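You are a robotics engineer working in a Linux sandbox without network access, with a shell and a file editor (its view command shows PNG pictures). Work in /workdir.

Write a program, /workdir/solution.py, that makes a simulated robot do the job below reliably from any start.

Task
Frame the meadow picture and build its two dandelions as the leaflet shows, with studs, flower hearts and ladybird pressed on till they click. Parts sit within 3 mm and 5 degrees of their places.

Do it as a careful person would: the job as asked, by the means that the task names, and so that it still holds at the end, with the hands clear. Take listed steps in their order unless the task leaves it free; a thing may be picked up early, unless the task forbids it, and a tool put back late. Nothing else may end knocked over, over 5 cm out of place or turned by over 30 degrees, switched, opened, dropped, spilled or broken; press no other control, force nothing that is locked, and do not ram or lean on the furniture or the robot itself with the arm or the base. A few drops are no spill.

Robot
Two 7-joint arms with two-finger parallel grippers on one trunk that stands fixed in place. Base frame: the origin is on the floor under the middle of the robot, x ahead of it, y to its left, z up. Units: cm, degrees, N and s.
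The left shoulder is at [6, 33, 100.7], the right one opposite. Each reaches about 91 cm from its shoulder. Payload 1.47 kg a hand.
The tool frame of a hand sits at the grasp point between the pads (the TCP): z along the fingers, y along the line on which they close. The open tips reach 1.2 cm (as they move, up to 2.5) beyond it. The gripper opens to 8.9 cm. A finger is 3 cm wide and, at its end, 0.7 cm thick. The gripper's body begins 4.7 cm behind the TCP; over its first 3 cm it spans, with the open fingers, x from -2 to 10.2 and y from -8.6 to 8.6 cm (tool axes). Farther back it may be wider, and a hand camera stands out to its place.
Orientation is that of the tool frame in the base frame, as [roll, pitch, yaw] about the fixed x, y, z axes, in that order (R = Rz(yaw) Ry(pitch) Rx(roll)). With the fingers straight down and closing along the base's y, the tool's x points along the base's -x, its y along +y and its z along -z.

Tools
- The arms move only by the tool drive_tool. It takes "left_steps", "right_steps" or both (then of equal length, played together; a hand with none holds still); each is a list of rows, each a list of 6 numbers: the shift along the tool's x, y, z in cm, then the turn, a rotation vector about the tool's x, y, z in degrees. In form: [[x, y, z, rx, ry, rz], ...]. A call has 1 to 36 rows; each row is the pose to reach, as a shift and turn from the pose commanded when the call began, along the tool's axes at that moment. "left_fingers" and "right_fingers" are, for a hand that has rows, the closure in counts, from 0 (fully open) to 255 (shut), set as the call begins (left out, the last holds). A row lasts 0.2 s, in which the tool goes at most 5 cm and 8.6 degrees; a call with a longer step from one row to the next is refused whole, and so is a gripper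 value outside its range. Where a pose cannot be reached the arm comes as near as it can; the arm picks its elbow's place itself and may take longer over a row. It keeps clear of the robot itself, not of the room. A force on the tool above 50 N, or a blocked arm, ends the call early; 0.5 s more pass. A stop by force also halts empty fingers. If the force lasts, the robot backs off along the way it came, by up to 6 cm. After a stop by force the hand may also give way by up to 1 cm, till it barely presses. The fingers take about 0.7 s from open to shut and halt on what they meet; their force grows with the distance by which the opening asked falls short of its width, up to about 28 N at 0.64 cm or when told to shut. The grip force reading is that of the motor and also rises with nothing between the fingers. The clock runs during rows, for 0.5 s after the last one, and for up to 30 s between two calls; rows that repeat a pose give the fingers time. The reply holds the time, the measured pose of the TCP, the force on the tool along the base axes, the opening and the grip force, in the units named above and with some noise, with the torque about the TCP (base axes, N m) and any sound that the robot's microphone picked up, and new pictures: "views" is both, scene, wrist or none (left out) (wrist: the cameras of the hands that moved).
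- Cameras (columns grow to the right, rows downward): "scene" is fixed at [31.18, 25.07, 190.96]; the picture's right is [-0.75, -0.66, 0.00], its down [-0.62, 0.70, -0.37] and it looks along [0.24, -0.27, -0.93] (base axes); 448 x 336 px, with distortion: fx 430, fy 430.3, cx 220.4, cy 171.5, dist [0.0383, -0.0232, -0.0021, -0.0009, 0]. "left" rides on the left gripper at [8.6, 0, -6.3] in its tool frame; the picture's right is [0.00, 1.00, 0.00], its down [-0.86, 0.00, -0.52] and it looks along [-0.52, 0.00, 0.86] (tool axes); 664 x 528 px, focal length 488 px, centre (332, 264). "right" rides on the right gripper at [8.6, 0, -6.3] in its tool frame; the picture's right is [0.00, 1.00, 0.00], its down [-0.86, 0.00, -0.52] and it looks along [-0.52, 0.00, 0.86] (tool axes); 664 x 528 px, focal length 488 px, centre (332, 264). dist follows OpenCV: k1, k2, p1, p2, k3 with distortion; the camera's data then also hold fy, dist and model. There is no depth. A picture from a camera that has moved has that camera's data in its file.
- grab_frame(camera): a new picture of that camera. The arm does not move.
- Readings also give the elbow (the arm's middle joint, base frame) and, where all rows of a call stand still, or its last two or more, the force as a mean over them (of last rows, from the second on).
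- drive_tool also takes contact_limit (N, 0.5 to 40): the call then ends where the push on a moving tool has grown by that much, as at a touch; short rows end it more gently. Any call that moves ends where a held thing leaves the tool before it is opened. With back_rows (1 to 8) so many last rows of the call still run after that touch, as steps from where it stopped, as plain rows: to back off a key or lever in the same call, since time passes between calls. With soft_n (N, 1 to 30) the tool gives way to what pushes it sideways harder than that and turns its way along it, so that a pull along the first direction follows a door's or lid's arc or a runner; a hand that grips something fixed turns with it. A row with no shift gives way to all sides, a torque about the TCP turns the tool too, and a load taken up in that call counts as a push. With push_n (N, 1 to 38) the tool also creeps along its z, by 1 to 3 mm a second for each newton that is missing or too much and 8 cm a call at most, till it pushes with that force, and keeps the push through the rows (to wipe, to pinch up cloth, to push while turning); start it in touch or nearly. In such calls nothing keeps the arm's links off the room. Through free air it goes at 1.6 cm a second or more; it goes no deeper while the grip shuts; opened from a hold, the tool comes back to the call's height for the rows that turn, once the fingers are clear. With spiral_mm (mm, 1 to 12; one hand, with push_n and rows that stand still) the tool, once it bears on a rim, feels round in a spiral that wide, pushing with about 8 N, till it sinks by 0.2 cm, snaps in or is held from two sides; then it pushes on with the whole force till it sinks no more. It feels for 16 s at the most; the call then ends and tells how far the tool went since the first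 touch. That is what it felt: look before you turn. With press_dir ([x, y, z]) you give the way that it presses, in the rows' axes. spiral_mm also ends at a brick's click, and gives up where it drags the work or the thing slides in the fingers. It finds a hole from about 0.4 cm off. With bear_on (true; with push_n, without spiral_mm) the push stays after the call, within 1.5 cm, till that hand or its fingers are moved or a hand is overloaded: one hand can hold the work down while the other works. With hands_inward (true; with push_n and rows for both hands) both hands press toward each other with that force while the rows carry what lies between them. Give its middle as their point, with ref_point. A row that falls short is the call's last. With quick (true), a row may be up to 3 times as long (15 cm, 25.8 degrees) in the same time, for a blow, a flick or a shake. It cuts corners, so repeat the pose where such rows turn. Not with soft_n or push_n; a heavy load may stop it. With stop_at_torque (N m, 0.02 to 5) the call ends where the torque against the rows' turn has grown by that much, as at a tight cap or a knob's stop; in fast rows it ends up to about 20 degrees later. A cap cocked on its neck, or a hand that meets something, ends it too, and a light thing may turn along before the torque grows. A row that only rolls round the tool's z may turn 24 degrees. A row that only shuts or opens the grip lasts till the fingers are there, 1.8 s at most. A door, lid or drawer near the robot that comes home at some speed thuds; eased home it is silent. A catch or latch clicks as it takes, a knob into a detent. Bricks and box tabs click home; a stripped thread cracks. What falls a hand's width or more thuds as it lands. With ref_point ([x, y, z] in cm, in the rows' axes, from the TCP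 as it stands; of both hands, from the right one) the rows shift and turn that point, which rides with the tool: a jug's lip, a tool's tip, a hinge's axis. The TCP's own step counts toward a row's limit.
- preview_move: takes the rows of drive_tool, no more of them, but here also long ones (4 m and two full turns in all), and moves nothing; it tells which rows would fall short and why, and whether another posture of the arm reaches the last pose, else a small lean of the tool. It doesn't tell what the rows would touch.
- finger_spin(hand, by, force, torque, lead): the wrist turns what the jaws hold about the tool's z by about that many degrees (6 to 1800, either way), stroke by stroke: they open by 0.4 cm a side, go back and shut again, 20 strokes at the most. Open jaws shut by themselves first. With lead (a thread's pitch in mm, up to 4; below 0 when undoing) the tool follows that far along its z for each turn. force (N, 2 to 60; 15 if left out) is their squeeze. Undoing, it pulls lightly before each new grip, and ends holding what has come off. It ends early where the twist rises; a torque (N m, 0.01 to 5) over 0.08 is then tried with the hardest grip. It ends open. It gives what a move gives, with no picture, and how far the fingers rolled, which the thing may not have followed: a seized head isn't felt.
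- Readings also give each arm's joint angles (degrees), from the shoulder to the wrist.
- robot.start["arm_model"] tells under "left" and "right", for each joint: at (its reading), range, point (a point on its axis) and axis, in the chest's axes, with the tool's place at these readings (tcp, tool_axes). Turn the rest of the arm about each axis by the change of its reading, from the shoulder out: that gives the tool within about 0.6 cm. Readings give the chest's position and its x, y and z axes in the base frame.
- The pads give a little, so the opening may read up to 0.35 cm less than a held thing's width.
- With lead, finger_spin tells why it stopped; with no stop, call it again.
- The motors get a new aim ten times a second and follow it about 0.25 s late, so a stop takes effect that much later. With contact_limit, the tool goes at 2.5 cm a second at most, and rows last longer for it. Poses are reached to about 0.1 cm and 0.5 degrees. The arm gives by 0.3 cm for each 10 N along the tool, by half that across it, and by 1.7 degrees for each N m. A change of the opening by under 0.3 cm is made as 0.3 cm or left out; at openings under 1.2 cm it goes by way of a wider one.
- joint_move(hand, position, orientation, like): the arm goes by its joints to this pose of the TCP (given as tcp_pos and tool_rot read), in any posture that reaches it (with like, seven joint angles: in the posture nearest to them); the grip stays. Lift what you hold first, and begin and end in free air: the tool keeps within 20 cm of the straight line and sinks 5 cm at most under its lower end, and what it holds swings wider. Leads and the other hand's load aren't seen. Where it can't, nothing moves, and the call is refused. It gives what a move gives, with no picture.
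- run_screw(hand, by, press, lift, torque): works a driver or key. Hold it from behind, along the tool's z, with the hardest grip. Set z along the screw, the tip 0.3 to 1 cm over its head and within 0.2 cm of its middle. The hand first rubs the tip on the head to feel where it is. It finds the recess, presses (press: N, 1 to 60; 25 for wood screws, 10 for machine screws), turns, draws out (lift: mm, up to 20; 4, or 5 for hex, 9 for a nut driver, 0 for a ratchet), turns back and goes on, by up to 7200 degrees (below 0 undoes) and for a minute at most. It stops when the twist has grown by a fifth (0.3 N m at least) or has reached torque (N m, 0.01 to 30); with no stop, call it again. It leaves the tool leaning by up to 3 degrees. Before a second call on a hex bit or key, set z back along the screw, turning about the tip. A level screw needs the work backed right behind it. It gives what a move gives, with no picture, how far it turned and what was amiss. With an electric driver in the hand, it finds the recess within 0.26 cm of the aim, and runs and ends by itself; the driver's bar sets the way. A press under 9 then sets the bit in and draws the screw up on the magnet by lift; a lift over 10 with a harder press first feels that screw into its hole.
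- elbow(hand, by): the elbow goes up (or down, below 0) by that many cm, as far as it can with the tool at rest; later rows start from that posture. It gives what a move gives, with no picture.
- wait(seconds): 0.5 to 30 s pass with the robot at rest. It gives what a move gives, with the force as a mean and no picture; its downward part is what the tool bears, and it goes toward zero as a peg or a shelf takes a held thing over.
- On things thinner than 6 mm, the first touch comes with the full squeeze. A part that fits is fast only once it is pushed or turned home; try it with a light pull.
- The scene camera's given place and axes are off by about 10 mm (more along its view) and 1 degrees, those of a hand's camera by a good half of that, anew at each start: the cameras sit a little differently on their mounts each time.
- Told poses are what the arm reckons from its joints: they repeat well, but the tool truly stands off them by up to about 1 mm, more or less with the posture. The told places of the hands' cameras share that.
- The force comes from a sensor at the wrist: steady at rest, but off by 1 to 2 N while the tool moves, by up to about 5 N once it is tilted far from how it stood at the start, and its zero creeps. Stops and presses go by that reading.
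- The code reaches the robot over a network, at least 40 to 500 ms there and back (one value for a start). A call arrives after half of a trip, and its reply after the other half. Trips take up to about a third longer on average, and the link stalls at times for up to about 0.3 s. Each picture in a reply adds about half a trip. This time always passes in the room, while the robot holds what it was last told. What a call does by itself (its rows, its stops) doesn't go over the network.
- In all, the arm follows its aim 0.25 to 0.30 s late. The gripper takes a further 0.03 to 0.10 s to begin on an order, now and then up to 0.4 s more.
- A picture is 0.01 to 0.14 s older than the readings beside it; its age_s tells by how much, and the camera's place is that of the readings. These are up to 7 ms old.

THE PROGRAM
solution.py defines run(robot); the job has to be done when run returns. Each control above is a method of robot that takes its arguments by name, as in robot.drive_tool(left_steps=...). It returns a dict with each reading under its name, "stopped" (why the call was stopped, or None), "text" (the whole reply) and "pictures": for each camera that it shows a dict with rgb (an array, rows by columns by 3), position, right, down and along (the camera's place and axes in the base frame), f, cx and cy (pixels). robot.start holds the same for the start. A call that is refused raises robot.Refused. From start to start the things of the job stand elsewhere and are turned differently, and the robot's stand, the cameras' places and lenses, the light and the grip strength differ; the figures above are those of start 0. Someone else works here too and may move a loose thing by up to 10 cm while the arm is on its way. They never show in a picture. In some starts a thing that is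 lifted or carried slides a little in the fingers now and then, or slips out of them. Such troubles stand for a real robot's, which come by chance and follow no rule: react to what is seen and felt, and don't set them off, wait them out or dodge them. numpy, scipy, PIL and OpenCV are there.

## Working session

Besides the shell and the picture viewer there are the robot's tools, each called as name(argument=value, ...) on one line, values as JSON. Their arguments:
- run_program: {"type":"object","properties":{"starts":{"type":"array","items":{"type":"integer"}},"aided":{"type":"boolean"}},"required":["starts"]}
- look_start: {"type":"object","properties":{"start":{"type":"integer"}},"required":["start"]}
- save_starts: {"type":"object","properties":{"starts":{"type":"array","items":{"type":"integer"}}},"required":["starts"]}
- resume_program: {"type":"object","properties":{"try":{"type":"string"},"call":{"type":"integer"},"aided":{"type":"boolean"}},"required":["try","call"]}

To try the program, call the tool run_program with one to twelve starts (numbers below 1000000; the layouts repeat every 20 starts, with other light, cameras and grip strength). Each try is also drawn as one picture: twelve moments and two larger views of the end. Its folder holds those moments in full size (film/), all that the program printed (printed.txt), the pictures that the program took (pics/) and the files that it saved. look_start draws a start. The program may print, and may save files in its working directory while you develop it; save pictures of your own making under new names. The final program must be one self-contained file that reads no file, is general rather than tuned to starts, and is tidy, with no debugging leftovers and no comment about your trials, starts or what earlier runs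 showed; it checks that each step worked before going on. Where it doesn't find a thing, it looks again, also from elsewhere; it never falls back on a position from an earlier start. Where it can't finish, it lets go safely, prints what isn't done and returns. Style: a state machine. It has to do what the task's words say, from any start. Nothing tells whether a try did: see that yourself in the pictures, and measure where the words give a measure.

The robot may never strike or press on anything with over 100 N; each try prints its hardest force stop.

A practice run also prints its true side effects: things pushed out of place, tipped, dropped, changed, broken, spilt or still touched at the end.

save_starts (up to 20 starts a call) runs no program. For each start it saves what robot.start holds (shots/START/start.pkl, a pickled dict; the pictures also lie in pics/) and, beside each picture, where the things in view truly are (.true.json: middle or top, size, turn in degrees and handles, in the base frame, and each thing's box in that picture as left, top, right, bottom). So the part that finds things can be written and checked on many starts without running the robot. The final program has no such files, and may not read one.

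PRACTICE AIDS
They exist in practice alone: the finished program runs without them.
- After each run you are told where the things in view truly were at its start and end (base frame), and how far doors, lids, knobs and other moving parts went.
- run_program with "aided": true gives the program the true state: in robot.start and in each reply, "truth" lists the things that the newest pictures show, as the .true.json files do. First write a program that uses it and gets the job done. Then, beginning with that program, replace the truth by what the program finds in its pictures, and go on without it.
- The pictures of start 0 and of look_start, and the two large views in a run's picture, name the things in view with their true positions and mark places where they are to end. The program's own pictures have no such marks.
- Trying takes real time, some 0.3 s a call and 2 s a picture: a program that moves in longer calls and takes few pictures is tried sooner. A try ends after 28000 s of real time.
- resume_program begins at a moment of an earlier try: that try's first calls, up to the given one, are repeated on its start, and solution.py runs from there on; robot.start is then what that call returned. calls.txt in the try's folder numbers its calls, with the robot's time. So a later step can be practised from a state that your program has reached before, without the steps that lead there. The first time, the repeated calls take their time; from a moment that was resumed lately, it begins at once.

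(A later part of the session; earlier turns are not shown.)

```bash
cd /workdir && cat src/e_scene.py src/b_kit.py
```

```text
# ---------------------------------------------------------------- the scene

@dataclass(eq=False)
class Part:
    kind: Kind
    pose: np.ndarray
    votes: Counter = field(default_factory=Counter)    # how well each kind has fitted it so far
    fallen: bool = False                               # it does not stand upright on the table

    @property
    def tilt(self):
        return norm(lean_of(self.pose))

    @property
    def span(self):
        """Its width between the fingers."""
        return self.kind.height if self.kind.is_rail and 45 < self.tilt < 135 else self.kind.width

    def cover(self, grow=0.03):
        return self.kind.shape.cover(self.pose, grow)

    def footprint(self, margin=0.0):
        return FINE.stamp(apply(self.pose, self.kind.shape.points), margin)

    def distance(self, place):
        """How far a place lies outside the part, seen from above."""
        x, y, _ = apply(inv(self.pose), np.r_[place[:2], at(self.pose)[2]])
        straight = (self.kind.length - self.kind.width) / 2
        return np.hypot(max(abs(x) - straight, 0), y) - self.kind.width / 2

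    def gap(self, board):
        """About how far the part lies from the board."""
        points = apply(inv(board) @ self.pose, self.kind.skin)
        return (np.abs(points) - BOARD.points.max(0))[:, :2].max(1).min()

    def overlaps(self, other):
        return min(self.distance(at(other.pose)) - other.kind.width / 2,
                   other.distance(at(self.pose)) - self.kind.width / 2) < -0.6

    def coloured(self, view, points, cover):
        """How much these points of the part's frame have its colour in the picture."""
        return view.share(self.kind.likeness, apply(self.pose, points), cover)

    def striped(self, view, cover):
        """Whether a rail shows the gilt strip of its upper side."""
        half, top = self.kind.length / 2 - 3.5, self.kind.height
        lines = [apply(self.pose, lattice([(-half, half), (y, y), (top, top)], 0.5))
                 for y in (-0.65, -0.1, 0, 0.1, 0.65)]
        light = [view.share(lambda tints: tints[..., 2], line, cover) for line in lines]
        return max(light[1:4]) - max(light[0], light[4]) > 0.17

    def sized(self, view, cover):
        """How well the part's outline parts the bare table from the rest."""
        kind, half = self.kind, self.kind.length / 2
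        if kind.is_rail:
            beyond = [lattice([(x, x), (-0.8, 0.8), (0, 0)], 0.4) for x in (half + 0.5, -half - 0.5)]
            return float(not any(self.coloured(view, end, cover + self.cover()) > 0.3 for end in beyond))
        around = view.share(is_bare, apply(self.pose, circle(half + 0.3, 0)), cover + self.cover(0.2))
        return around - view.share(is_bare, apply(self.pose, circle(half - 0.35, 0.5)), cover)

    def measure(self, view, cover):
        """The part as it is fitted to the picture, or None if edges, size or colour don't agree."""
        kind = self.kind
        free = freedoms([X / 2, Y / 2], [2 * Z]) if kind.is_rail else freedoms([X / 4, Y / 4])
        pose, support = fit(view, kind.shape, self.pose, free, cover)
        part = Part(kind, ladybird_facing(view, pose) if kind is LADYBIRD else pose)
        size, colour = part.sized(view, cover), part.coloured(view, kind.skin, cover)
        part.votes[kind] = support * size * (2 if kind.is_rail else colour)
        part.support = (support, size, colour)
        shaped = support * size > (0.72 if kind.is_rail else 0.55)
        return part if shaped and colour > (0.02 if self.votes else 0.15) else None


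def spot_round_parts(view, z, cover):
    """Patches of each round kind's colour and size."""
    pixels, seen = FINE.from_above(view, z + 0.75, cover)
    tints = sample(view.tints, pixels)
    for kind in (k for k in KINDS if not k.is_rail):
        like, radius = kind.likeness(tints), kind.width / 2
        around = FINE.disc(radius + 1.1) & ~FINE.disc(radius + 0.45, radius + 1.1)
        score = np.nan_to_num(mean_under(like, seen, FINE.disc(0.85 * radius), 0.95)
                              - mean_under(like, seen, around, 0.75))
        peaks = (score > 0.25) & (score == FINE.morph(score, cv2.MORPH_DILATE, 1.2))
        for cell in np.argwhere(peaks):
            yield Part(kind, flat(np.r_[FINE.place(cell), z]))


def spot_rails(view, z, cover):
    """Strips of the rails' colour that end where a rail would."""
    pixels, seen = COARSE.from_above(view, z + 1.6, cover)
    like = np.where(seen, LONG_RAIL.likeness(sample(view.tints, pixels)) > 0.2, np.nan)
    middles = COARSE.xy[COARSE.morph(like == 1, cv2.MORPH_OPEN, 0.5)]
    middles = middles[::len(middles) // 2500 + 1]
    turns = [flat((0, 0, 0), yaw) for yaw in range(0, 180, 3)]

    def mean_at(x, y):
        probes = lattice([x, y, (0, 0)], 2)
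        return np.transpose([COARSE.read(like, middles[:, None] + apply(turn, probes)[:, :2]).mean(1)
                             for turn in turns])

    for kind in (LONG_RAIL, SHORT_RAIL):
        half = kind.length / 2
        ends = [mean_at((x, x), (-0.5, 0.5)) for x in (half + 1.6, -half - 1.6)]
        sides = [mean_at((-5, 5), (y, y)) for y in (2.6, -2.6)]
        tips = [mean_at((x, 0.8 * x), (-0.7, 0.7)) for x in (half - 1, 1 - half)]
        body = mean_at((3 - half, half - 3), (-0.7, 0.7))
        score = np.nan_to_num((body + np.minimum(*tips)) / 2 - np.maximum(*ends)
                              - np.nan_to_num(np.fmin(*sides)))
        while score.size and score.max() > 0.7:
            best = np.argwhere(score >= score.max() - 0.02)
            near = best[norm(middles[best[:, 0]] - middles[best[0, 0]], axis=1) < 3]
            middle = middles[near[:, 0]].mean(0)
            yield Part(kind, shifted(turns[near[len(near) // 2, 1]], np.r_[middle, z]))
            score[norm(middles - middle, axis=1) < 2.5] = 0


class Scene:
    """What is known of the table: the board, the parts and the room around them."""

    def __init__(self, board):
        self.board = self.home = board
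        self.loose, self.mounted = [], []
        self.ground = np.zeros(FINE.shape, bool)

    @property
    def table(self):
        return at(self.board)[2]

    @property
    def assembly(self):
        return sum((step.shape for step in self.mounted), BOARD)

    def on_table(self, pose):
        return flat(np.r_[at(pose)[:2], self.table], yaw_of(pose))

    def footprint(self, margin=0.0, slide=(0, 0, 0)):
        """The cells under the board, and those that it passes over in a slide."""
        points = apply(self.board, BOARD.points)
        return FINE.stamp(np.vstack([points, points + slide]), margin)

    def cover(self, grow=0.1):
        return self.assembly.cover(self.board, grow)

    def parts(self):
        return self.loose + [Part(step.kind, self.board @ step.seat) for step in self.mounted]

    def things(self, without=None):
        return self.cover() + [piece for part in self.loose if part is not without for piece in part.cover()]

    def table_colour(self, view):
        pixels, seen = FINE.from_above(view, self.table, self.cover())
        return np.median(sample(view.smooth, pixels)[seen & self.footprint(3)], axis=0)

    def bare_table(self, view):
        """The cells that the view shows bare and that hang together with the known table."""
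        pixels, seen = FINE.from_above(view, self.table, self.cover())
        near = norm(FINE.xy - at(view.pose)[:2], axis=2) < 1.5 * (at(view.pose)[2] - self.table)
        cells = FINE.morph(seen & near & is_bare(sample(view.tints, pixels)), cv2.MORPH_OPEN, 0.5)
        labels = cv2.connectedComponents(cells.astype(np.uint8))[1]
        return cells & np.isin(labels, labels[cells & (self.ground | self.footprint(1.5))])

    def observe(self, view):
        """Brings the map of the table and of the loose parts up to date; gives the parts seen."""
        cells, cover = self.bare_table(view), self.cover()
        self.ground |= cells | self.footprint(1)
        known = [part for part in self.loose if cells[part.footprint()].mean() < 0.4]
        taken = self.footprint(1.5) | np.any([part.footprint(0.5) for part in known], axis=0)

        def amid_table(guess):
            around = guess.footprint(1.9) & ~guess.footprint(0.4)
            return cells[around].sum() > max(0.45 * (around & ~taken).sum(), 0.2 * around.sum())

        def measured(guesses):
            parts = (guess.measure(view, cover + [c for p in known if not p.overlaps(guess) for c in p.cover()])
                     for guess in guesses)
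            return [part for part in parts if part]

        found = measured(filter(amid_table, [*spot_rails(view, self.table, cover),
                                             *spot_round_parts(view, self.table, cover)]))
        found += measured(p for p in self.loose if not any(p.kind is q.kind and p.overlaps(q) for q in found)
                          and view.shows(apply(p.pose, p.kind.skin), cover).sum() > (6 if p.kind.is_rail else 30))
        rivals = [[other.votes for other in found + known if other.overlaps(part)] for part in found]
        for part, votes in zip(found, [sum(votes, Counter()) for votes in rivals]):
            part.votes = votes
        self.loose = []
        for part in sorted(found + known, key=lambda p: -p.votes[p.kind]):
            if not any(part.overlaps(other) for other in self.loose):
                self.loose.append(part)
        return [part for part in found if part in self.loose]

    def refresh(self, view):
        """Follows the known parts where they have been nudged, without taking in new ones."""
        known = self.loose
        self.observe(view)
        self.loose = [p for p in self.loose if any(p.kind is q.kind and p.overlaps(q) for q in known)]

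    def locate_board(self, view, cover=(), least=0.4):
        """Fits the board to a picture, in the end without its parts, which have play."""
        free = freedoms([X * 0.3, Y * 0.3, Z * 0.06], [Z])
        board, support = fit(view, self.assembly, self.board, free, list(cover))
        if support < least:
            raise BoardMoved("the board is not where it was")
        parts = sum((step.shape for step in self.mounted), Shape()).cover(board, 0.1)
        fine, s2 = refine([view], BOARD, board, freedoms([X * 0.05, Y * 0.05], [Z * 0.25]), [*cover, *parts], (3, 2, 2))
        log("board", support, at(board) - at(self.board), yaw_of(board) - yaw_of(self.board), "bare", s2, at(fine) - at(board), yaw_of(fine) - yaw_of(board))
        self.board = self.on_table(fine)
        return fine

    def locate_seat(self, view, step, cover):
        """The seat's pose, in the end by its own pegs."""
        board = self.locate_board(view, cover)
        rest = sum((done.shape for done in self.mounted), Shape(BOARD.solids[:2])).cover(board, 0.02)
        fine, support = fit(view, step.pegs, board, freedoms([X * 0.06, Y * 0.06]), cover + rest, (3, 2, 2))
        log("pegs", support, at(fine) - at(board))
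        return (fine if support > 0.6 else self.locate_board(view, cover, 0.7)) @ step.seat

    def shows_mounted(self, view, step):
        """Whether the picture shows the step's part on its seat."""
        kind = step.kind
        with suppress(BoardMoved):
            self.locate_board(view, step.shape.cover(self.board, 0.3))
        seat, cover = self.board @ step.seat, self.cover(0.03)
        free = freedoms([X * 0.06, Y * 0.06], [Z * 0.2]) if kind.is_rail else freedoms(np.eye(3) * 0.1)
        pose, support = refine([view], kind.shape, seat, free, cover, (5, 3, 2) if kind.clicks else (3, 2, 2))
        part = Part(kind, pose)
        colour = part.coloured(view, kind.skin, cover)
        log("check", str(step), support, norm(at(pose) - at(seat)), colour)
        debug(view, [(kind.shape, pose), (self.assembly, self.board)], kind.shape.cover(pose))
        if kind.is_rail:
            return support > 0.6 and part.striped(view, cover)
        if not kind.clicks:
            return support > 0.7 or colour > 0.2
        turn = yaw_of(inv(seat) @ ladybird_facing(view, pose)) if kind is LADYBIRD else 0
        shown = support > (0.38 if colour > 0.5 else 0.5)
        return shown and norm(at(pose) - at(seat)) < 0.45 and abs(turn) < 3.5

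    def missing(self):
        """The kinds of which fewer parts are known than are still needed."""
        needed = [step.kind for step in LEAFLET if step not in self.mounted]
        return [k for k in KINDS if needed.count(k) > sum(p.kind is k for p in self.loose)]

    def level_ground(self):
        """The cells of the table with nothing on them but the board and the parts."""
        return (FINE.morph(self.ground, cv2.MORPH_CLOSE, 0.4)
                | np.any([part.footprint(1.2) for part in self.loose], axis=0))

    def heights(self, without=None):
        """The level of the table, and on it those of the board and the parts."""
        heights = np.full(FINE.shape, self.table)
        for solid, pose, _ in self.things(without):
            points = apply(pose, solid.points)
            heights = np.maximum(heights, FINE.stamp(points) * points[:, 2].max())
        return heights

    def terrain(self):
        """How high the rest may be: low clutter, and the leaning leaflet and the walls."""
        ground = self.level_ground()
        table = FINE.morph(ground, cv2.MORPH_CLOSE, 4)
        x, y = FINE.xy[table].T
        reached = np.arange(FINE.shape[0])[:, None] >= np.median(table.argmax(0)[table.any(0)]) + 4 * FINE.per_cm
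        behind = np.maximum.accumulate(reached & ~table, axis=0)
        leaning = np.minimum(np.cumsum(behind, axis=0) / FINE.per_cm * np.tan(np.radians(62)), 26)
        walls = ((FINE.xy[..., 0] > x.max()) | (FINE.xy[..., 1] > max(y.max(), 50))
                 | (FINE.xy[..., 1] < min(y.min(), -50)))
        return self.table + 2.0 * (reached & ~ground), self.table + np.where(walls, 200, leaning)


class Relief:
    """The heights of all things over the table's plane, widened by three margins."""

    def __init__(self, scene, without=None):
        low, tall = scene.terrain()
        heights = np.maximum(low, scene.heights(without))
        self.levels = np.dstack([np.maximum(FINE.morph(heights, cv2.MORPH_DILATE, near),
                                            FINE.morph(tall, cv2.MORPH_DILATE, far))
                                 for near, far in ((0.25, 0.5), (0.6, 1.5), (1.2, 3))])

    def room(self, points):
        """By how many of the margins the points stay clear of everything."""
        return int((points[:, 2:] > FINE.read(self.levels, points)).all(0).sum())


# ---------------------------------------------------------------- the kit

SLAB_TOP, PANEL_TOP, LAYER, PEG_STUB = 1.2, 1.7, 0.9, 0.85
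FRAME_TOP = SLAB_TOP + 2 * LAYER
CORNERS = [(-8.7, -11.7), (8.7, -11.7), (-8.7, 11.7), (8.7, 11.7)]
LEFT_FLOWER, RIGHT_FLOWER, LADYBIRD_PEG = (2.2, 5.2), (3.0, -3.0), (-3.6, -7.0)


def peg(middle, foot, seat):
    top = seat + PEG_STUB
    return turned([(0.29, foot), (0.29, top - 0.13), (0.2, top)], middle, 16)


PEGS = Shape([peg(LADYBIRD_PEG, PANEL_TOP, PANEL_TOP)]
             + [peg(m, SLAB_TOP, FRAME_TOP) for m in CORNERS]
             + [peg(m, PANEL_TOP, PANEL_TOP + 3 * LAYER) for m in (LEFT_FLOWER, RIGHT_FLOWER)])
BOARD = Shape([box((-9.97, 9.97), (-12.97, 12.97), (0, SLAB_TOP)),
               box((-7.18, 7.18), (-10.18, 10.18), (SLAB_TOP, PANEL_TOP))] + PEGS.solids)


@dataclass(eq=False)
class Kind:
    """A kind of part. Its origin is the middle of its underside, its x along its length."""
    name: str
    shape: Shape
    skin: np.ndarray     # points on its upper side
    tint: tuple          # its colour against the table's, as View.tints gives it
    width: float
    height: float
    length: float
    period: float        # the turn after which it is alike again; 0 if it is round
    clicks: bool = False
    holes: tuple = ((0, 0, 0),)    # where the pegs go in

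    @property
    def is_rail(self):
        return self.length > self.width

    @property
    def middle(self):
        return Z * self.height / 2

    @cached_property
    def filling(self):
        """Points throughout the part; for a rail, throughout the box round it."""
        corners = self.shape.points
        points = lattice(zip(corners.min(0) + 0.2, corners.max(0) - 0.2), 1.1 if self.is_rail else self.width / 7)
        planes = Solid(corners).planes
        return points[(points @ planes[:, :3].T + planes[:, 3]).max(1) < -0.05]

    def likeness(self, tints):
        spread = (0.22, 0.27, 0.5) if self.is_rail else (0.08 + 0.15 * abs(self.tint[0]), 0.22, 0.4)
        return np.exp(-0.5 * np.sum(((tints - self.tint) / spread) ** 2, axis=-1))

    def alike(self, pose):
        """The poses that the part can't be told from."""
        return [pose @ flat((0, 0, 0), turn) for turn in np.arange(0, 360, self.period or 15)]


def rail(name, length, tongue):
    hole, top = length / 2 - 1.3, 2 * LAYER
    body = hole - 1.37
    solids = [box((-body, body), (-1.29, 1.29), (0, top))]
    solids += [box((s * body, s * length / 2), (-1.29, 1.29), tongue) for s in (1, -1)]
    marks = [circle(0.405, z, (s * hole, 0))[::way] for s in (1, -1) for z, way in zip(tongue, (-1, 1))]
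    skin = lattice([(-hole + 1.5, hole - 1.5), (-0.7, 0.7), (top, top)], 1.4)
    return Kind(name, Shape(solids, marks), skin, (0.6, 0.6, -0.6), 2.6, top, length, 180,
                holes=((hole, 0, tongue[0]), (-hole, 0, tongue[0])))


def ring(name, width, tint):
    body = turned([(width / 2, 0), (width / 2, 0.55), (0.8, LAYER)])
    skin = np.vstack([circle(share * width, 0.75, corners=20) for share in (0.26, 0.36)])
    shape = Shape([], [circle(0.368, LAYER)], [body], list(circle(0.75, LAYER, corners=16)))
    return Kind(name, shape, skin, tint, width, LAYER, width, 0)


def cap(name, width, wall, height, tint, period=0):
    arc = np.radians(np.arange(0, 90, 14.5))
    dome = zip(width / 2 * np.cos(arc), wall + (height - wall) * np.sin(arc))
    body = turned([(width / 2 - 0.08, 0), (width / 2, 0.08), *dome])
    skin = np.vstack([circle(share * width, wall, corners=20) for share in (0.15, 0.32)])
    shape = Shape([body], [circle(0.37, 0)[::-1]])
    return Kind(name, shape, skin, tint, width, height, width, period, clicks=True)


LONG_RAIL = rail("long rail", 26, (0, LAYER))
SHORT_RAIL = rail("short rail", 20, (LAYER, 2 * LAYER))
CALYX = ring("calyx", 5.5, (-0.11, 0.27, -0.25))
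YELLOW_RING = ring("yellow wide ring", 4.7, (0.35, 0.19, 0.2))
WHITE_RING = ring("white wide ring", 4.7, (0.23, 0.98, 0.3))
ORANGE_RING = ring("orange small ring", 3.3, (0.57, 0.27, 0.0))
GREY_RING = ring("grey small ring", 3.3, (0.22, 0.98, 0.0))
STUD = cap("stud", 1.9, 0.92, 1.406, (0.5, 0.19, -0.15))
YELLOW_HEART = cap("yellow heart", 2.0, 1.03, 1.48, (0.35, 0.15, 0.2))
BROWN_HEART = cap("brown heart", 2.0, 1.03, 1.485, (0.55, 0.47, -0.72))
LADYBIRD = cap("ladybird", 2.2, 1.0, 1.7, (1.75, 0.58, -1.25), 360)
LADYBIRD.shape.ragged.append(turned([(0.45, 0.05), (0.45, 0.85)], (1.0, 0), 12))


@dataclass(eq=False)
class Step:
    """A part's seat on the board, as the leaflet shows it."""
    kind: Kind
    seat: np.ndarray
    where: str

    def __str__(self):
        return f"{self.kind.name} ({self.where})"

    @cached_property
    def pegs(self):
        return Shape([min(PEGS.solids, key=lambda solid: norm(solid.middle[:2] - hole[:2]))
                      for hole in apply(self.seat, self.kind.holes)])

    @property
    def depth(self):
        """How far the part sinks from the peg's tip to its seat."""
        return self.pegs.points[:, 2].max() - apply(self.seat, self.kind.holes[0])[2]

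    @cached_property
    def shape(self):
        return self.kind.shape.moved(self.seat)


def flower_steps(layer, left, right):
    z = PANEL_TOP + layer * LAYER
    return [Step(left, flat((*LEFT_FLOWER, z)), "left flower"),
            Step(right, flat((*RIGHT_FLOWER, z)), "right flower")]


LEAFLET = ([Step(LONG_RAIL, flat((-8.7, 0, SLAB_TOP), 90), "near side"),
            Step(LONG_RAIL, flat((8.7, 0, SLAB_TOP), 90), "far side"),
            Step(SHORT_RAIL, flat((0, -11.7, SLAB_TOP)), "right side"),
            Step(SHORT_RAIL, flat((0, 11.7, SLAB_TOP)), "left side")]
           + [Step(STUD, flat((*corner, FRAME_TOP)), where + " corner") for corner, where
              in zip(CORNERS, ("near right", "far right", "near left", "far left"))]
           + flower_steps(0, CALYX, CALYX)
           + flower_steps(1, YELLOW_RING, WHITE_RING)
           + flower_steps(2, ORANGE_RING, GREY_RING)
           + flower_steps(3, YELLOW_HEART, BROWN_HEART)
           + [Step(LADYBIRD, flat((*LADYBIRD_PEG, PANEL_TOP), -90), "meadow")])
KINDS = list(dict.fromkeys(step.kind for step in LEAFLET))
```

```bash
cd /workdir && cat src/d_hand.py src/a_geometry.py
```

```text
# ---------------------------------------------------------------- hands

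FULL_OPENING, SQUEEZE, HAND_LENGTH, WRIST_OFFSET = 8.9, 1.0, 24.65, 7.6
UPPER_ARM, FOREARM, ARM_LENGTH = 29.8, 35.1, 63.6
MOST_ROWS = 36
ELBOW_HOUSING = lattice([(-4, 4), (-13.5, 13.5), (0, 0)], 30)


class Trouble(Exception):
    """A step did not go as it should."""


class Stopped(Trouble):
    """The robot ended a move early."""


class BoardMoved(Trouble):
    """The board has to be found anew."""


def steep(pose):
    return bool(pose[2, 2] > -0.58)


def tip_reach(width):
    """How far the fingertips stand beyond the TCP at this opening."""
    return np.sqrt(5.5 ** 2 - (width / 2 - 0.893) ** 2) - 3.004


def finger_boxes(width):
    """Pad, bracket and knuckle of both fingers as ranges along the tool's x, y and z."""
    tip = tip_reach(width)
    sizes = ((1.5, 0, 0.72, 0, 4.0), (0.95, 0.72, 1.45, 0.65, 4.0), (1.6, 0, 4.2, 3.8, 8.0))
    return [((-x, x), (side * (width / 2 + y0), side * (width / 2 + y1)), (tip - z1, tip - z0))
            for x, y0, y1, z0, z1 in sizes for side in (1, -1)]


@cache
def finger_shape(width):
    return Shape([box(*ranges) for ranges in finger_boxes(width)])


@cache
def hand_points(width):
    """Points all over the fingers, the gripper's body, the wrist and the camera."""
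    fingers = [lattice(ranges, step) for ranges, step
               in zip(finger_boxes(width), (0.55, 0.55, 0.8, 0.8, 1.5, 1.5))]
    bulk = [lattice(ranges, 2.5) for ranges in (((-2, 2), (-6.5, 6.5), (-8, -5.5)),
                                                ((-3.8, 3.8), (-6.5, 6.5), (-17, -8)),
                                                ((-5, 5), (-5, 5), (-30, -17)),
                                                ((7, 11.3), (-1.5, 1.5), (-9.5, -5.3)))]
    return np.vstack(fingers + bulk)


class Hand:
    """One arm with its gripper and camera."""

    def __init__(self, robot, name):
        self.robot, self.name = robot, name
        self.side = 1 if name == "left" else -1
        self.model = robot.start["arm_model"][name]
        self.chest = np.array(robot.start["chest position"])
        self.shoulder = self.chest + self.model["point"][0]
        self.read(robot.start)
        self.aim = self.pose
        self.mount = inv(self.pose) @ camera_pose(robot.start["pictures"][name])
        self.parking = self.upright((44, 32 * self.side, 120), self.mirrored(90))
        self.clicked = False
        self.forget_camera()

    def forget_camera(self):
        self.camera_error, self.doubt = np.eye(4), 0.5
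        self.table = self.table_colour = None

    def read(self, reply):
        turn = Rotation.from_euler("xyz", reply[self.name + "_tool_rot"], degrees=True)
        self.pose = frame(reply[self.name + "_tcp_pos"], turn.as_rotvec(degrees=True))
        self.width = reply[self.name + "_width"]
        self.force = np.array(reply[self.name + "_ft_force"])
        self.joints = np.array(reply[self.name + "_joint angles"])

    def outward(self, place):
        return bearing(np.asarray(place)[:2] - self.shoulder[:2])

    def wind(self, pose):
        """The hand's yaw from the outward direction; the last joint can't pass 0 or 360."""
        return (yaw_of(pose @ FINGERS_DOWN) - self.outward(at(pose))) % 360

    def mirrored(self, wind):
        """This hand's counterpart of a wind of the right hand."""
        return wind if self.side < 0 else 360 - wind

    def holds(self, part):
        return abs(self.width - part.span + 0.03) < (0.7 if part.fallen else 0.33)

    def wrist(self, pose):
        """The line from the shoulder to the wrist."""
        arm = at(pose) - HAND_LENGTH * pose[:3, 2] - self.shoulder
        across = arm - (arm @ pose[:3, 2]) * pose[:3, 2]
        return arm - WRIST_OFFSET * across / norm(across)

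    def spare(self, pose):
        """By how many cm the pose is within reach; negative if it is not."""
        if not 16 <= self.wind(pose) <= 344:
            return -100.0
        stretch = norm(self.wrist(pose))
        least = 20 + 25 * (1 + pose[2, 2])
        return min(ARM_LENGTH - stretch, stretch - least, self.side * at(pose)[1] + 22)

    def leans_well(self, pose):
        """Leaning fingers have to point outward, and steep ones aside, to keep the wrist high."""
        aside = abs(wrap(bearing(pose[:3, 2]) - self.outward(at(pose))))
        return 42 < aside < 95 if steep(pose) else aside < 55 or pose[2, 2] < -0.95

    def first_in_reach(self, *poses):
        return next((pose for pose in poses if self.spare(pose) > 0), poses[-1])

    def body(self, pose, width):
        """Points all over the hand at this pose, and round the elbow's housing."""
        wrist = self.wrist(pose)
        span = norm(wrist)
        bend = (UPPER_ARM ** 2 + span ** 2 - FOREARM ** 2) / (2 * UPPER_ARM * span)
        rise = np.arcsin(wrist[2] / span) + np.arccos(np.clip(bend, -1, 1))
        elbow = UPPER_ARM * np.array([np.cos(rise), 0, np.sin(rise)])
        housing = apply(flat(self.shoulder, bearing(wrist)), elbow + ELBOW_HOUSING)
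        return np.vstack([apply(pose, hand_points(round(width, 1))), housing])

    def upright(self, place, wind=180):
        return tool_pose(place, self.outward(place) + wind)

    def kinematics(self, joints):
        """The tool's pose at these joint angles, and its rates of change with them."""
        model, pose, screws = self.model, frame(self.chest), []
        for point, axis, angle in zip(model["point"], model["axis"], joints - model["at"]):
            screws.append((apply(pose, point), pose[:3, :3] @ axis))
            pose = pose @ frame(point, np.multiply(axis, angle)) @ frame(np.negative(point))
        axes = Rotation.from_matrix(np.transpose(model["tool_axes"]))
        pose = pose @ frame(model["tcp"], axes.as_rotvec(degrees=True))
        return pose, np.array([np.r_[np.radians(np.cross(axis, at(pose) - point)), axis]
                               for point, axis in screws]).T

    def posture(self, pose):
        """Joint angles for the pose with the elbow up, neither swung in nor out."""
        joints = np.array([-self.side * self.outward(at(pose)), 15, 0, 95, 0, 60,
                           self.side * (self.wind(pose) - 180)])
        for _ in range(8):
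            reached, rates = self.kinematics(joints)
            rates[:, 2] = 0
            miss = np.r_[at(pose) - at(reached), turn_of(pose @ inv(reached))]
            step = np.linalg.solve(rates.T @ rates + 1e-3 * np.eye(7), rates.T @ miss)
            joints += step / max(1, np.abs(step).max() / 25)
        return wrap(joints)

    def righted(self, pose):
        """The upright pose from which the last joint need not turn on the way to this one."""
        return self.upright(at(pose), 180 + self.side * self.posture(pose)[6].clip(-160, 160))

    def between(self, start, goal, step, turn_step):
        """Poses on the straight way to the goal, turning the way that the last joint can."""
        ends = np.array([np.r_[at(p), self.wind(p) + self.outward(at(p)), lean_of(p @ FINGERS_DOWN)]
                         for p in (start, goal)])
        change = ends[1] - ends[0]
        turn = abs(change[3]) + norm(change[4:])
        count = int(np.ceil(max(norm(change[:3]) / step, turn / turn_step, 1e-3)))
        states = ends[0] + np.outer(np.arange(1, count + 1) / count, change)
        return [tool_pose(state[:3], state[3], state[4:]) for state in states]

    def jump(self, pose):
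        """Goes through free air by the joints, so that the elbow stays up; else straight."""
        angles = Rotation.from_matrix(pose[:3, :3]).as_euler("xyz", degrees=True)
        try:
            reply = self.robot.joint_move(hand=self.name, position=at(pose).tolist(),
                                          orientation=angles.tolist(), like=self.posture(pose).tolist())
        except self.robot.Refused:
            self.move(pose)
            return
        self.read(reply)
        self.aim = self.pose if reply["stopped"] else pose
        if reply["stopped"]:
            raise Stopped(reply["stopped"])

    def swing(self, goal, stride=25):
        """Goes a long way in several jumps."""
        if goal is None:
            raise Trouble("the pose is out of reach")
        for pose in self.between(self.aim, goal, stride, 25 if steep(self.aim) or steep(goal) else 400):
            self.jump(pose)

    def drive(self, poses, opening=None, **options):
        """One call of drive_tool through these poses; gives its reply."""
        steps = [inv(self.aim) @ pose for pose in poses]
        options[self.name + "_steps"] = [np.r_[at(s), turn_of(s)].round(4).tolist() for s in steps]
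        if opening is not None:
            counts = np.clip(round(255 * (1 - opening / FULL_OPENING)), 0, 255)
            options[self.name + "_fingers"] = int(counts)
        reply = self.robot.drive_tool(**options)
        self.read(reply)
        self.clicked |= any(sound in str(reply.get("heard")) for sound in ("snap", "click"))
        stopped = reply["stopped"] or ""
        if "as much as was asked" in stopped:
            way = at(poses[-1]) - at(self.aim)
            self.aim = shifted(self.aim, way * (way @ (at(self.pose) - at(self.aim))) / (way @ way))
        elif stopped or norm(at(self.pose) - at(poses[-1])) > 1.5:
            self.aim = self.pose
            if "spiral_mm" not in options:
                raise Stopped(stopped or "the arm fell short")
        else:
            self.aim = poses[-1]
        return reply

    def move(self, *goals, opening=None):
        """Goes straight from one goal nearby to the next."""
        poses = [self.aim]
        for goal in goals:
            poses += self.between(poses[-1], goal, 2, 6)
        for first in range(1, len(poses), MOST_ROWS):
            self.drive(poses[first:first + MOST_ROWS], opening)

    def feel(self, goal, limit, step=0.4):
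        """Goes straight toward the goal; tells whether it met something on the way."""
        step = max(step, norm(at(goal) - at(self.aim)) / (MOST_ROWS - 2))
        reply = self.drive(self.between(self.aim, goal, step, 4), contact_limit=limit)
        return bool(reply["stopped"])

    def spiral(self):
        """Feels round for the peg on whose tip the held part bears."""
        self.drive([self.aim] * 2, push_n=5, spiral_mm=4, press_dir=(-self.aim[2, :3]).tolist())
        self.aim = self.pose

    def grip(self, opening):
        self.drive([self.aim] * 3, opening)

    def take(self, part, pick):
        """Goes round a part and shuts the fingers on it."""
        self.move(pick @ frame(-2.6 * Z))
        if self.feel(pick, 3, 0.3) and norm(at(self.pose) - at(pick)) > 0.3:
            raise Trouble(f"the fingers met something at the {part.kind.name}")
        self.grip(part.span - SQUEEZE)
        log("width", self.width)
        if not self.holds(part):
            raise Trouble(f"the fingers hold {self.width:.2f} cm, not a {part.kind.name}")

    def look(self):
        reply = self.drive([self.aim], views="wrist")
        return View(self, reply["pictures"][self.name])

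    def viewpoint(self, target, distance, wind):
        """A reachable pose from which the camera looks at the target, or None."""
        outward = self.outward(target)
        axis = flat((0, 0, 0), outward)[:3, 1]
        for lean in range(0, 50, 5):
            pose = tool_pose((0, 0, 0), outward + wind, -lean * axis)
            sight = apply(pose @ self.mount, np.array([0, -0.06, 1]) * distance)
            pose = shifted(pose, target - sight)
            if self.spare(pose) > 0.5:
                return pose
        return None
"""Frame the meadow picture and build its two dandelions (units: cm, degrees, N).

Each hand calibrates its camera on the picture board and maps the table. Then every
part is found, picked, measured in the fingers together with its peg, set on and checked.
"""
from bisect import insort
from collections import Counter
from contextlib import suppress
from dataclasses import dataclass, field
from enum import Enum, auto
from functools import cache, cached_property
from itertools import islice, product, takewhile

import cv2
import numpy as np
from numpy.linalg import inv, norm
from scipy.ndimage import gaussian_filter1d
from scipy.spatial import ConvexHull
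from scipy.spatial.transform import Rotation


# ---------------------------------------------------------------- geometry

X, Y, Z = np.eye(3)
FINGERS_DOWN = np.diag([-1.0, 1.0, -1.0, 1.0])


def frame(place=(0, 0, 0), turn=(0, 0, 0)):
    """A pose from a place and a rotation vector."""
    pose = np.eye(4)
    pose[:3, :3] = Rotation.from_rotvec(turn, degrees=True).as_matrix()
    pose[:3, 3] = place
    return pose


def flat(place, yaw=0.0):
    return frame(place, Z * yaw)


def apply(pose, points):
    return np.asarray(points, float) @ pose[:3, :3].T + pose[:3, 3]


def at(pose):
    return pose[:3, 3]


def shifted(pose, by):
    return frame(by) @ pose


def placed(pose, place):
    return shifted(pose, np.asarray(place) - at(pose))


def turn_of(pose):
    return Rotation.from_matrix(pose[:3, :3]).as_rotvec(degrees=True)


def bearing(vector):
    return np.degrees(np.arctan2(vector[1], vector[0]))


def wrap(angle, period=360.0):
    return (angle + period / 2) % period - period / 2


def lean_of(pose):
    """The shortest turn that takes the vertical to the pose's z axis."""
    axis = np.cross(Z, pose[:3, 2])
    angle = np.degrees(np.arctan2(norm(axis), pose[2, 2]))
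    return angle * (axis / norm(axis) if norm(axis) > 1e-9 else Y)


def yaw_of(pose):
    return bearing((frame(turn=-lean_of(pose)) @ pose)[:2, 0])


def tool_pose(place, yaw, lean=(0, 0, 0)):
    """Fingers down, the camera looking toward yaw; then the whole hand leant."""
    return frame(place, lean) @ flat((0, 0, 0), yaw) @ FINGERS_DOWN


def circle(radius, z, middle=(0, 0), corners=32):
    angle = np.linspace(0, 2 * np.pi, corners + 1)
    return np.c_[middle[0] + radius * np.cos(angle), middle[1] + radius * np.sin(angle),
                 np.full(corners + 1, z)]


class Solid:
    """A convex body that knows its outline and what it hides."""

    def __init__(self, points):
        self.points = points = np.asarray(points, float)
        hull = ConvexHull(points)
        self.planes = np.unique(hull.equations.round(4), axis=0)
        self.middle = (points.min(0) + points.max(0)) / 2
        self.radius = norm(points - self.middle, axis=1).max()
        face, corner = np.divmod(np.arange(hull.simplices.size), 3)
        other = hull.neighbors[face, corner]
        bend = np.sum(hull.equations[face, :3] * hull.equations[other, :3], axis=1)
        keep = (face < other) & (bend < 1 - 1e-6)
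        face, corner, other = face[keep], corner[keep], other[keep]
        self.ends = np.stack([points[hull.simplices[face, (corner + k) % 3]] for k in (1, 2)], 1)
        self.faces = np.stack([hull.equations[face], hull.equations[other]], 1)
        self.sharp = bend[keep] < 0.1

    def edges(self, eye):
        front = self.faces @ np.r_[eye, 1] > 0
        return self.ends[(front[:, 0] != front[:, 1]) | (self.sharp & front[:, 0])]

    def hides(self, points, eye, grow):
        ray = eye - points
        ray /= norm(ray, axis=1)[:, None]
        near = norm(np.cross(self.middle - points, ray), axis=1) < self.radius + 2 * abs(grow)
        height = points[near] @ self.planes[:, :3].T + self.planes[:, 3] - grow
        rate = ray[near] @ self.planes[:, :3].T + 1e-12
        enters = np.where(rate < 0, -height / rate, -np.inf).max(1, initial=0.05)
        leaves = np.where(rate > 0, -height / rate, np.inf).min(1, initial=np.inf)
        near[near] = enters < leaves
        return near


def box(x, y, z):
    return Solid(list(product(x, y, z)))


def turned(profile, middle=(0, 0), corners=32):
    return Solid(np.vstack([circle(r, z, middle, corners)[:-1] for r, z in profile]))


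def lattice(ranges, step):
    axes = [np.linspace(a, b, int(np.ceil(abs(b - a) / step)) + 1) for a, b in ranges]
    return np.array(list(product(*axes)))


@dataclass
class Shape:
    """What a thing looks like."""
    solids: list = field(default_factory=list)    # bodies with a clean outline
    marks: list = field(default_factory=list)     # loops on them, anticlockwise from outside
    ragged: list = field(default_factory=list)    # bodies that only hide
    blanks: list = field(default_factory=list)    # points at which it shows no edge

    def __add__(self, other):
        return Shape(self.solids + other.solids, self.marks + other.marks,
                     self.ragged + other.ragged)

    def moved(self, pose):
        return Shape([Solid(apply(pose, s.points)) for s in self.solids],
                     [apply(pose, mark) for mark in self.marks],
                     [Solid(apply(pose, s.points)) for s in self.ragged])

    @cached_property
    def points(self):
        return np.vstack([solid.points for solid in self.solids + self.ragged])

    def edges(self, eye):
        found = [solid.edges(eye) for solid in self.solids]
        found += [np.stack([m[:-1], m[1:]], 1) for m in self.marks
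                  if np.cross(m[1] - m[0], m[2] - m[1]) @ (eye - m[0]) > 0]
        return np.vstack(found) if found else np.zeros((0, 2, 3))

    def cover(self, pose, grow=-0.01):
        return [(solid, pose, grow) for solid in self.solids + self.ragged]
```

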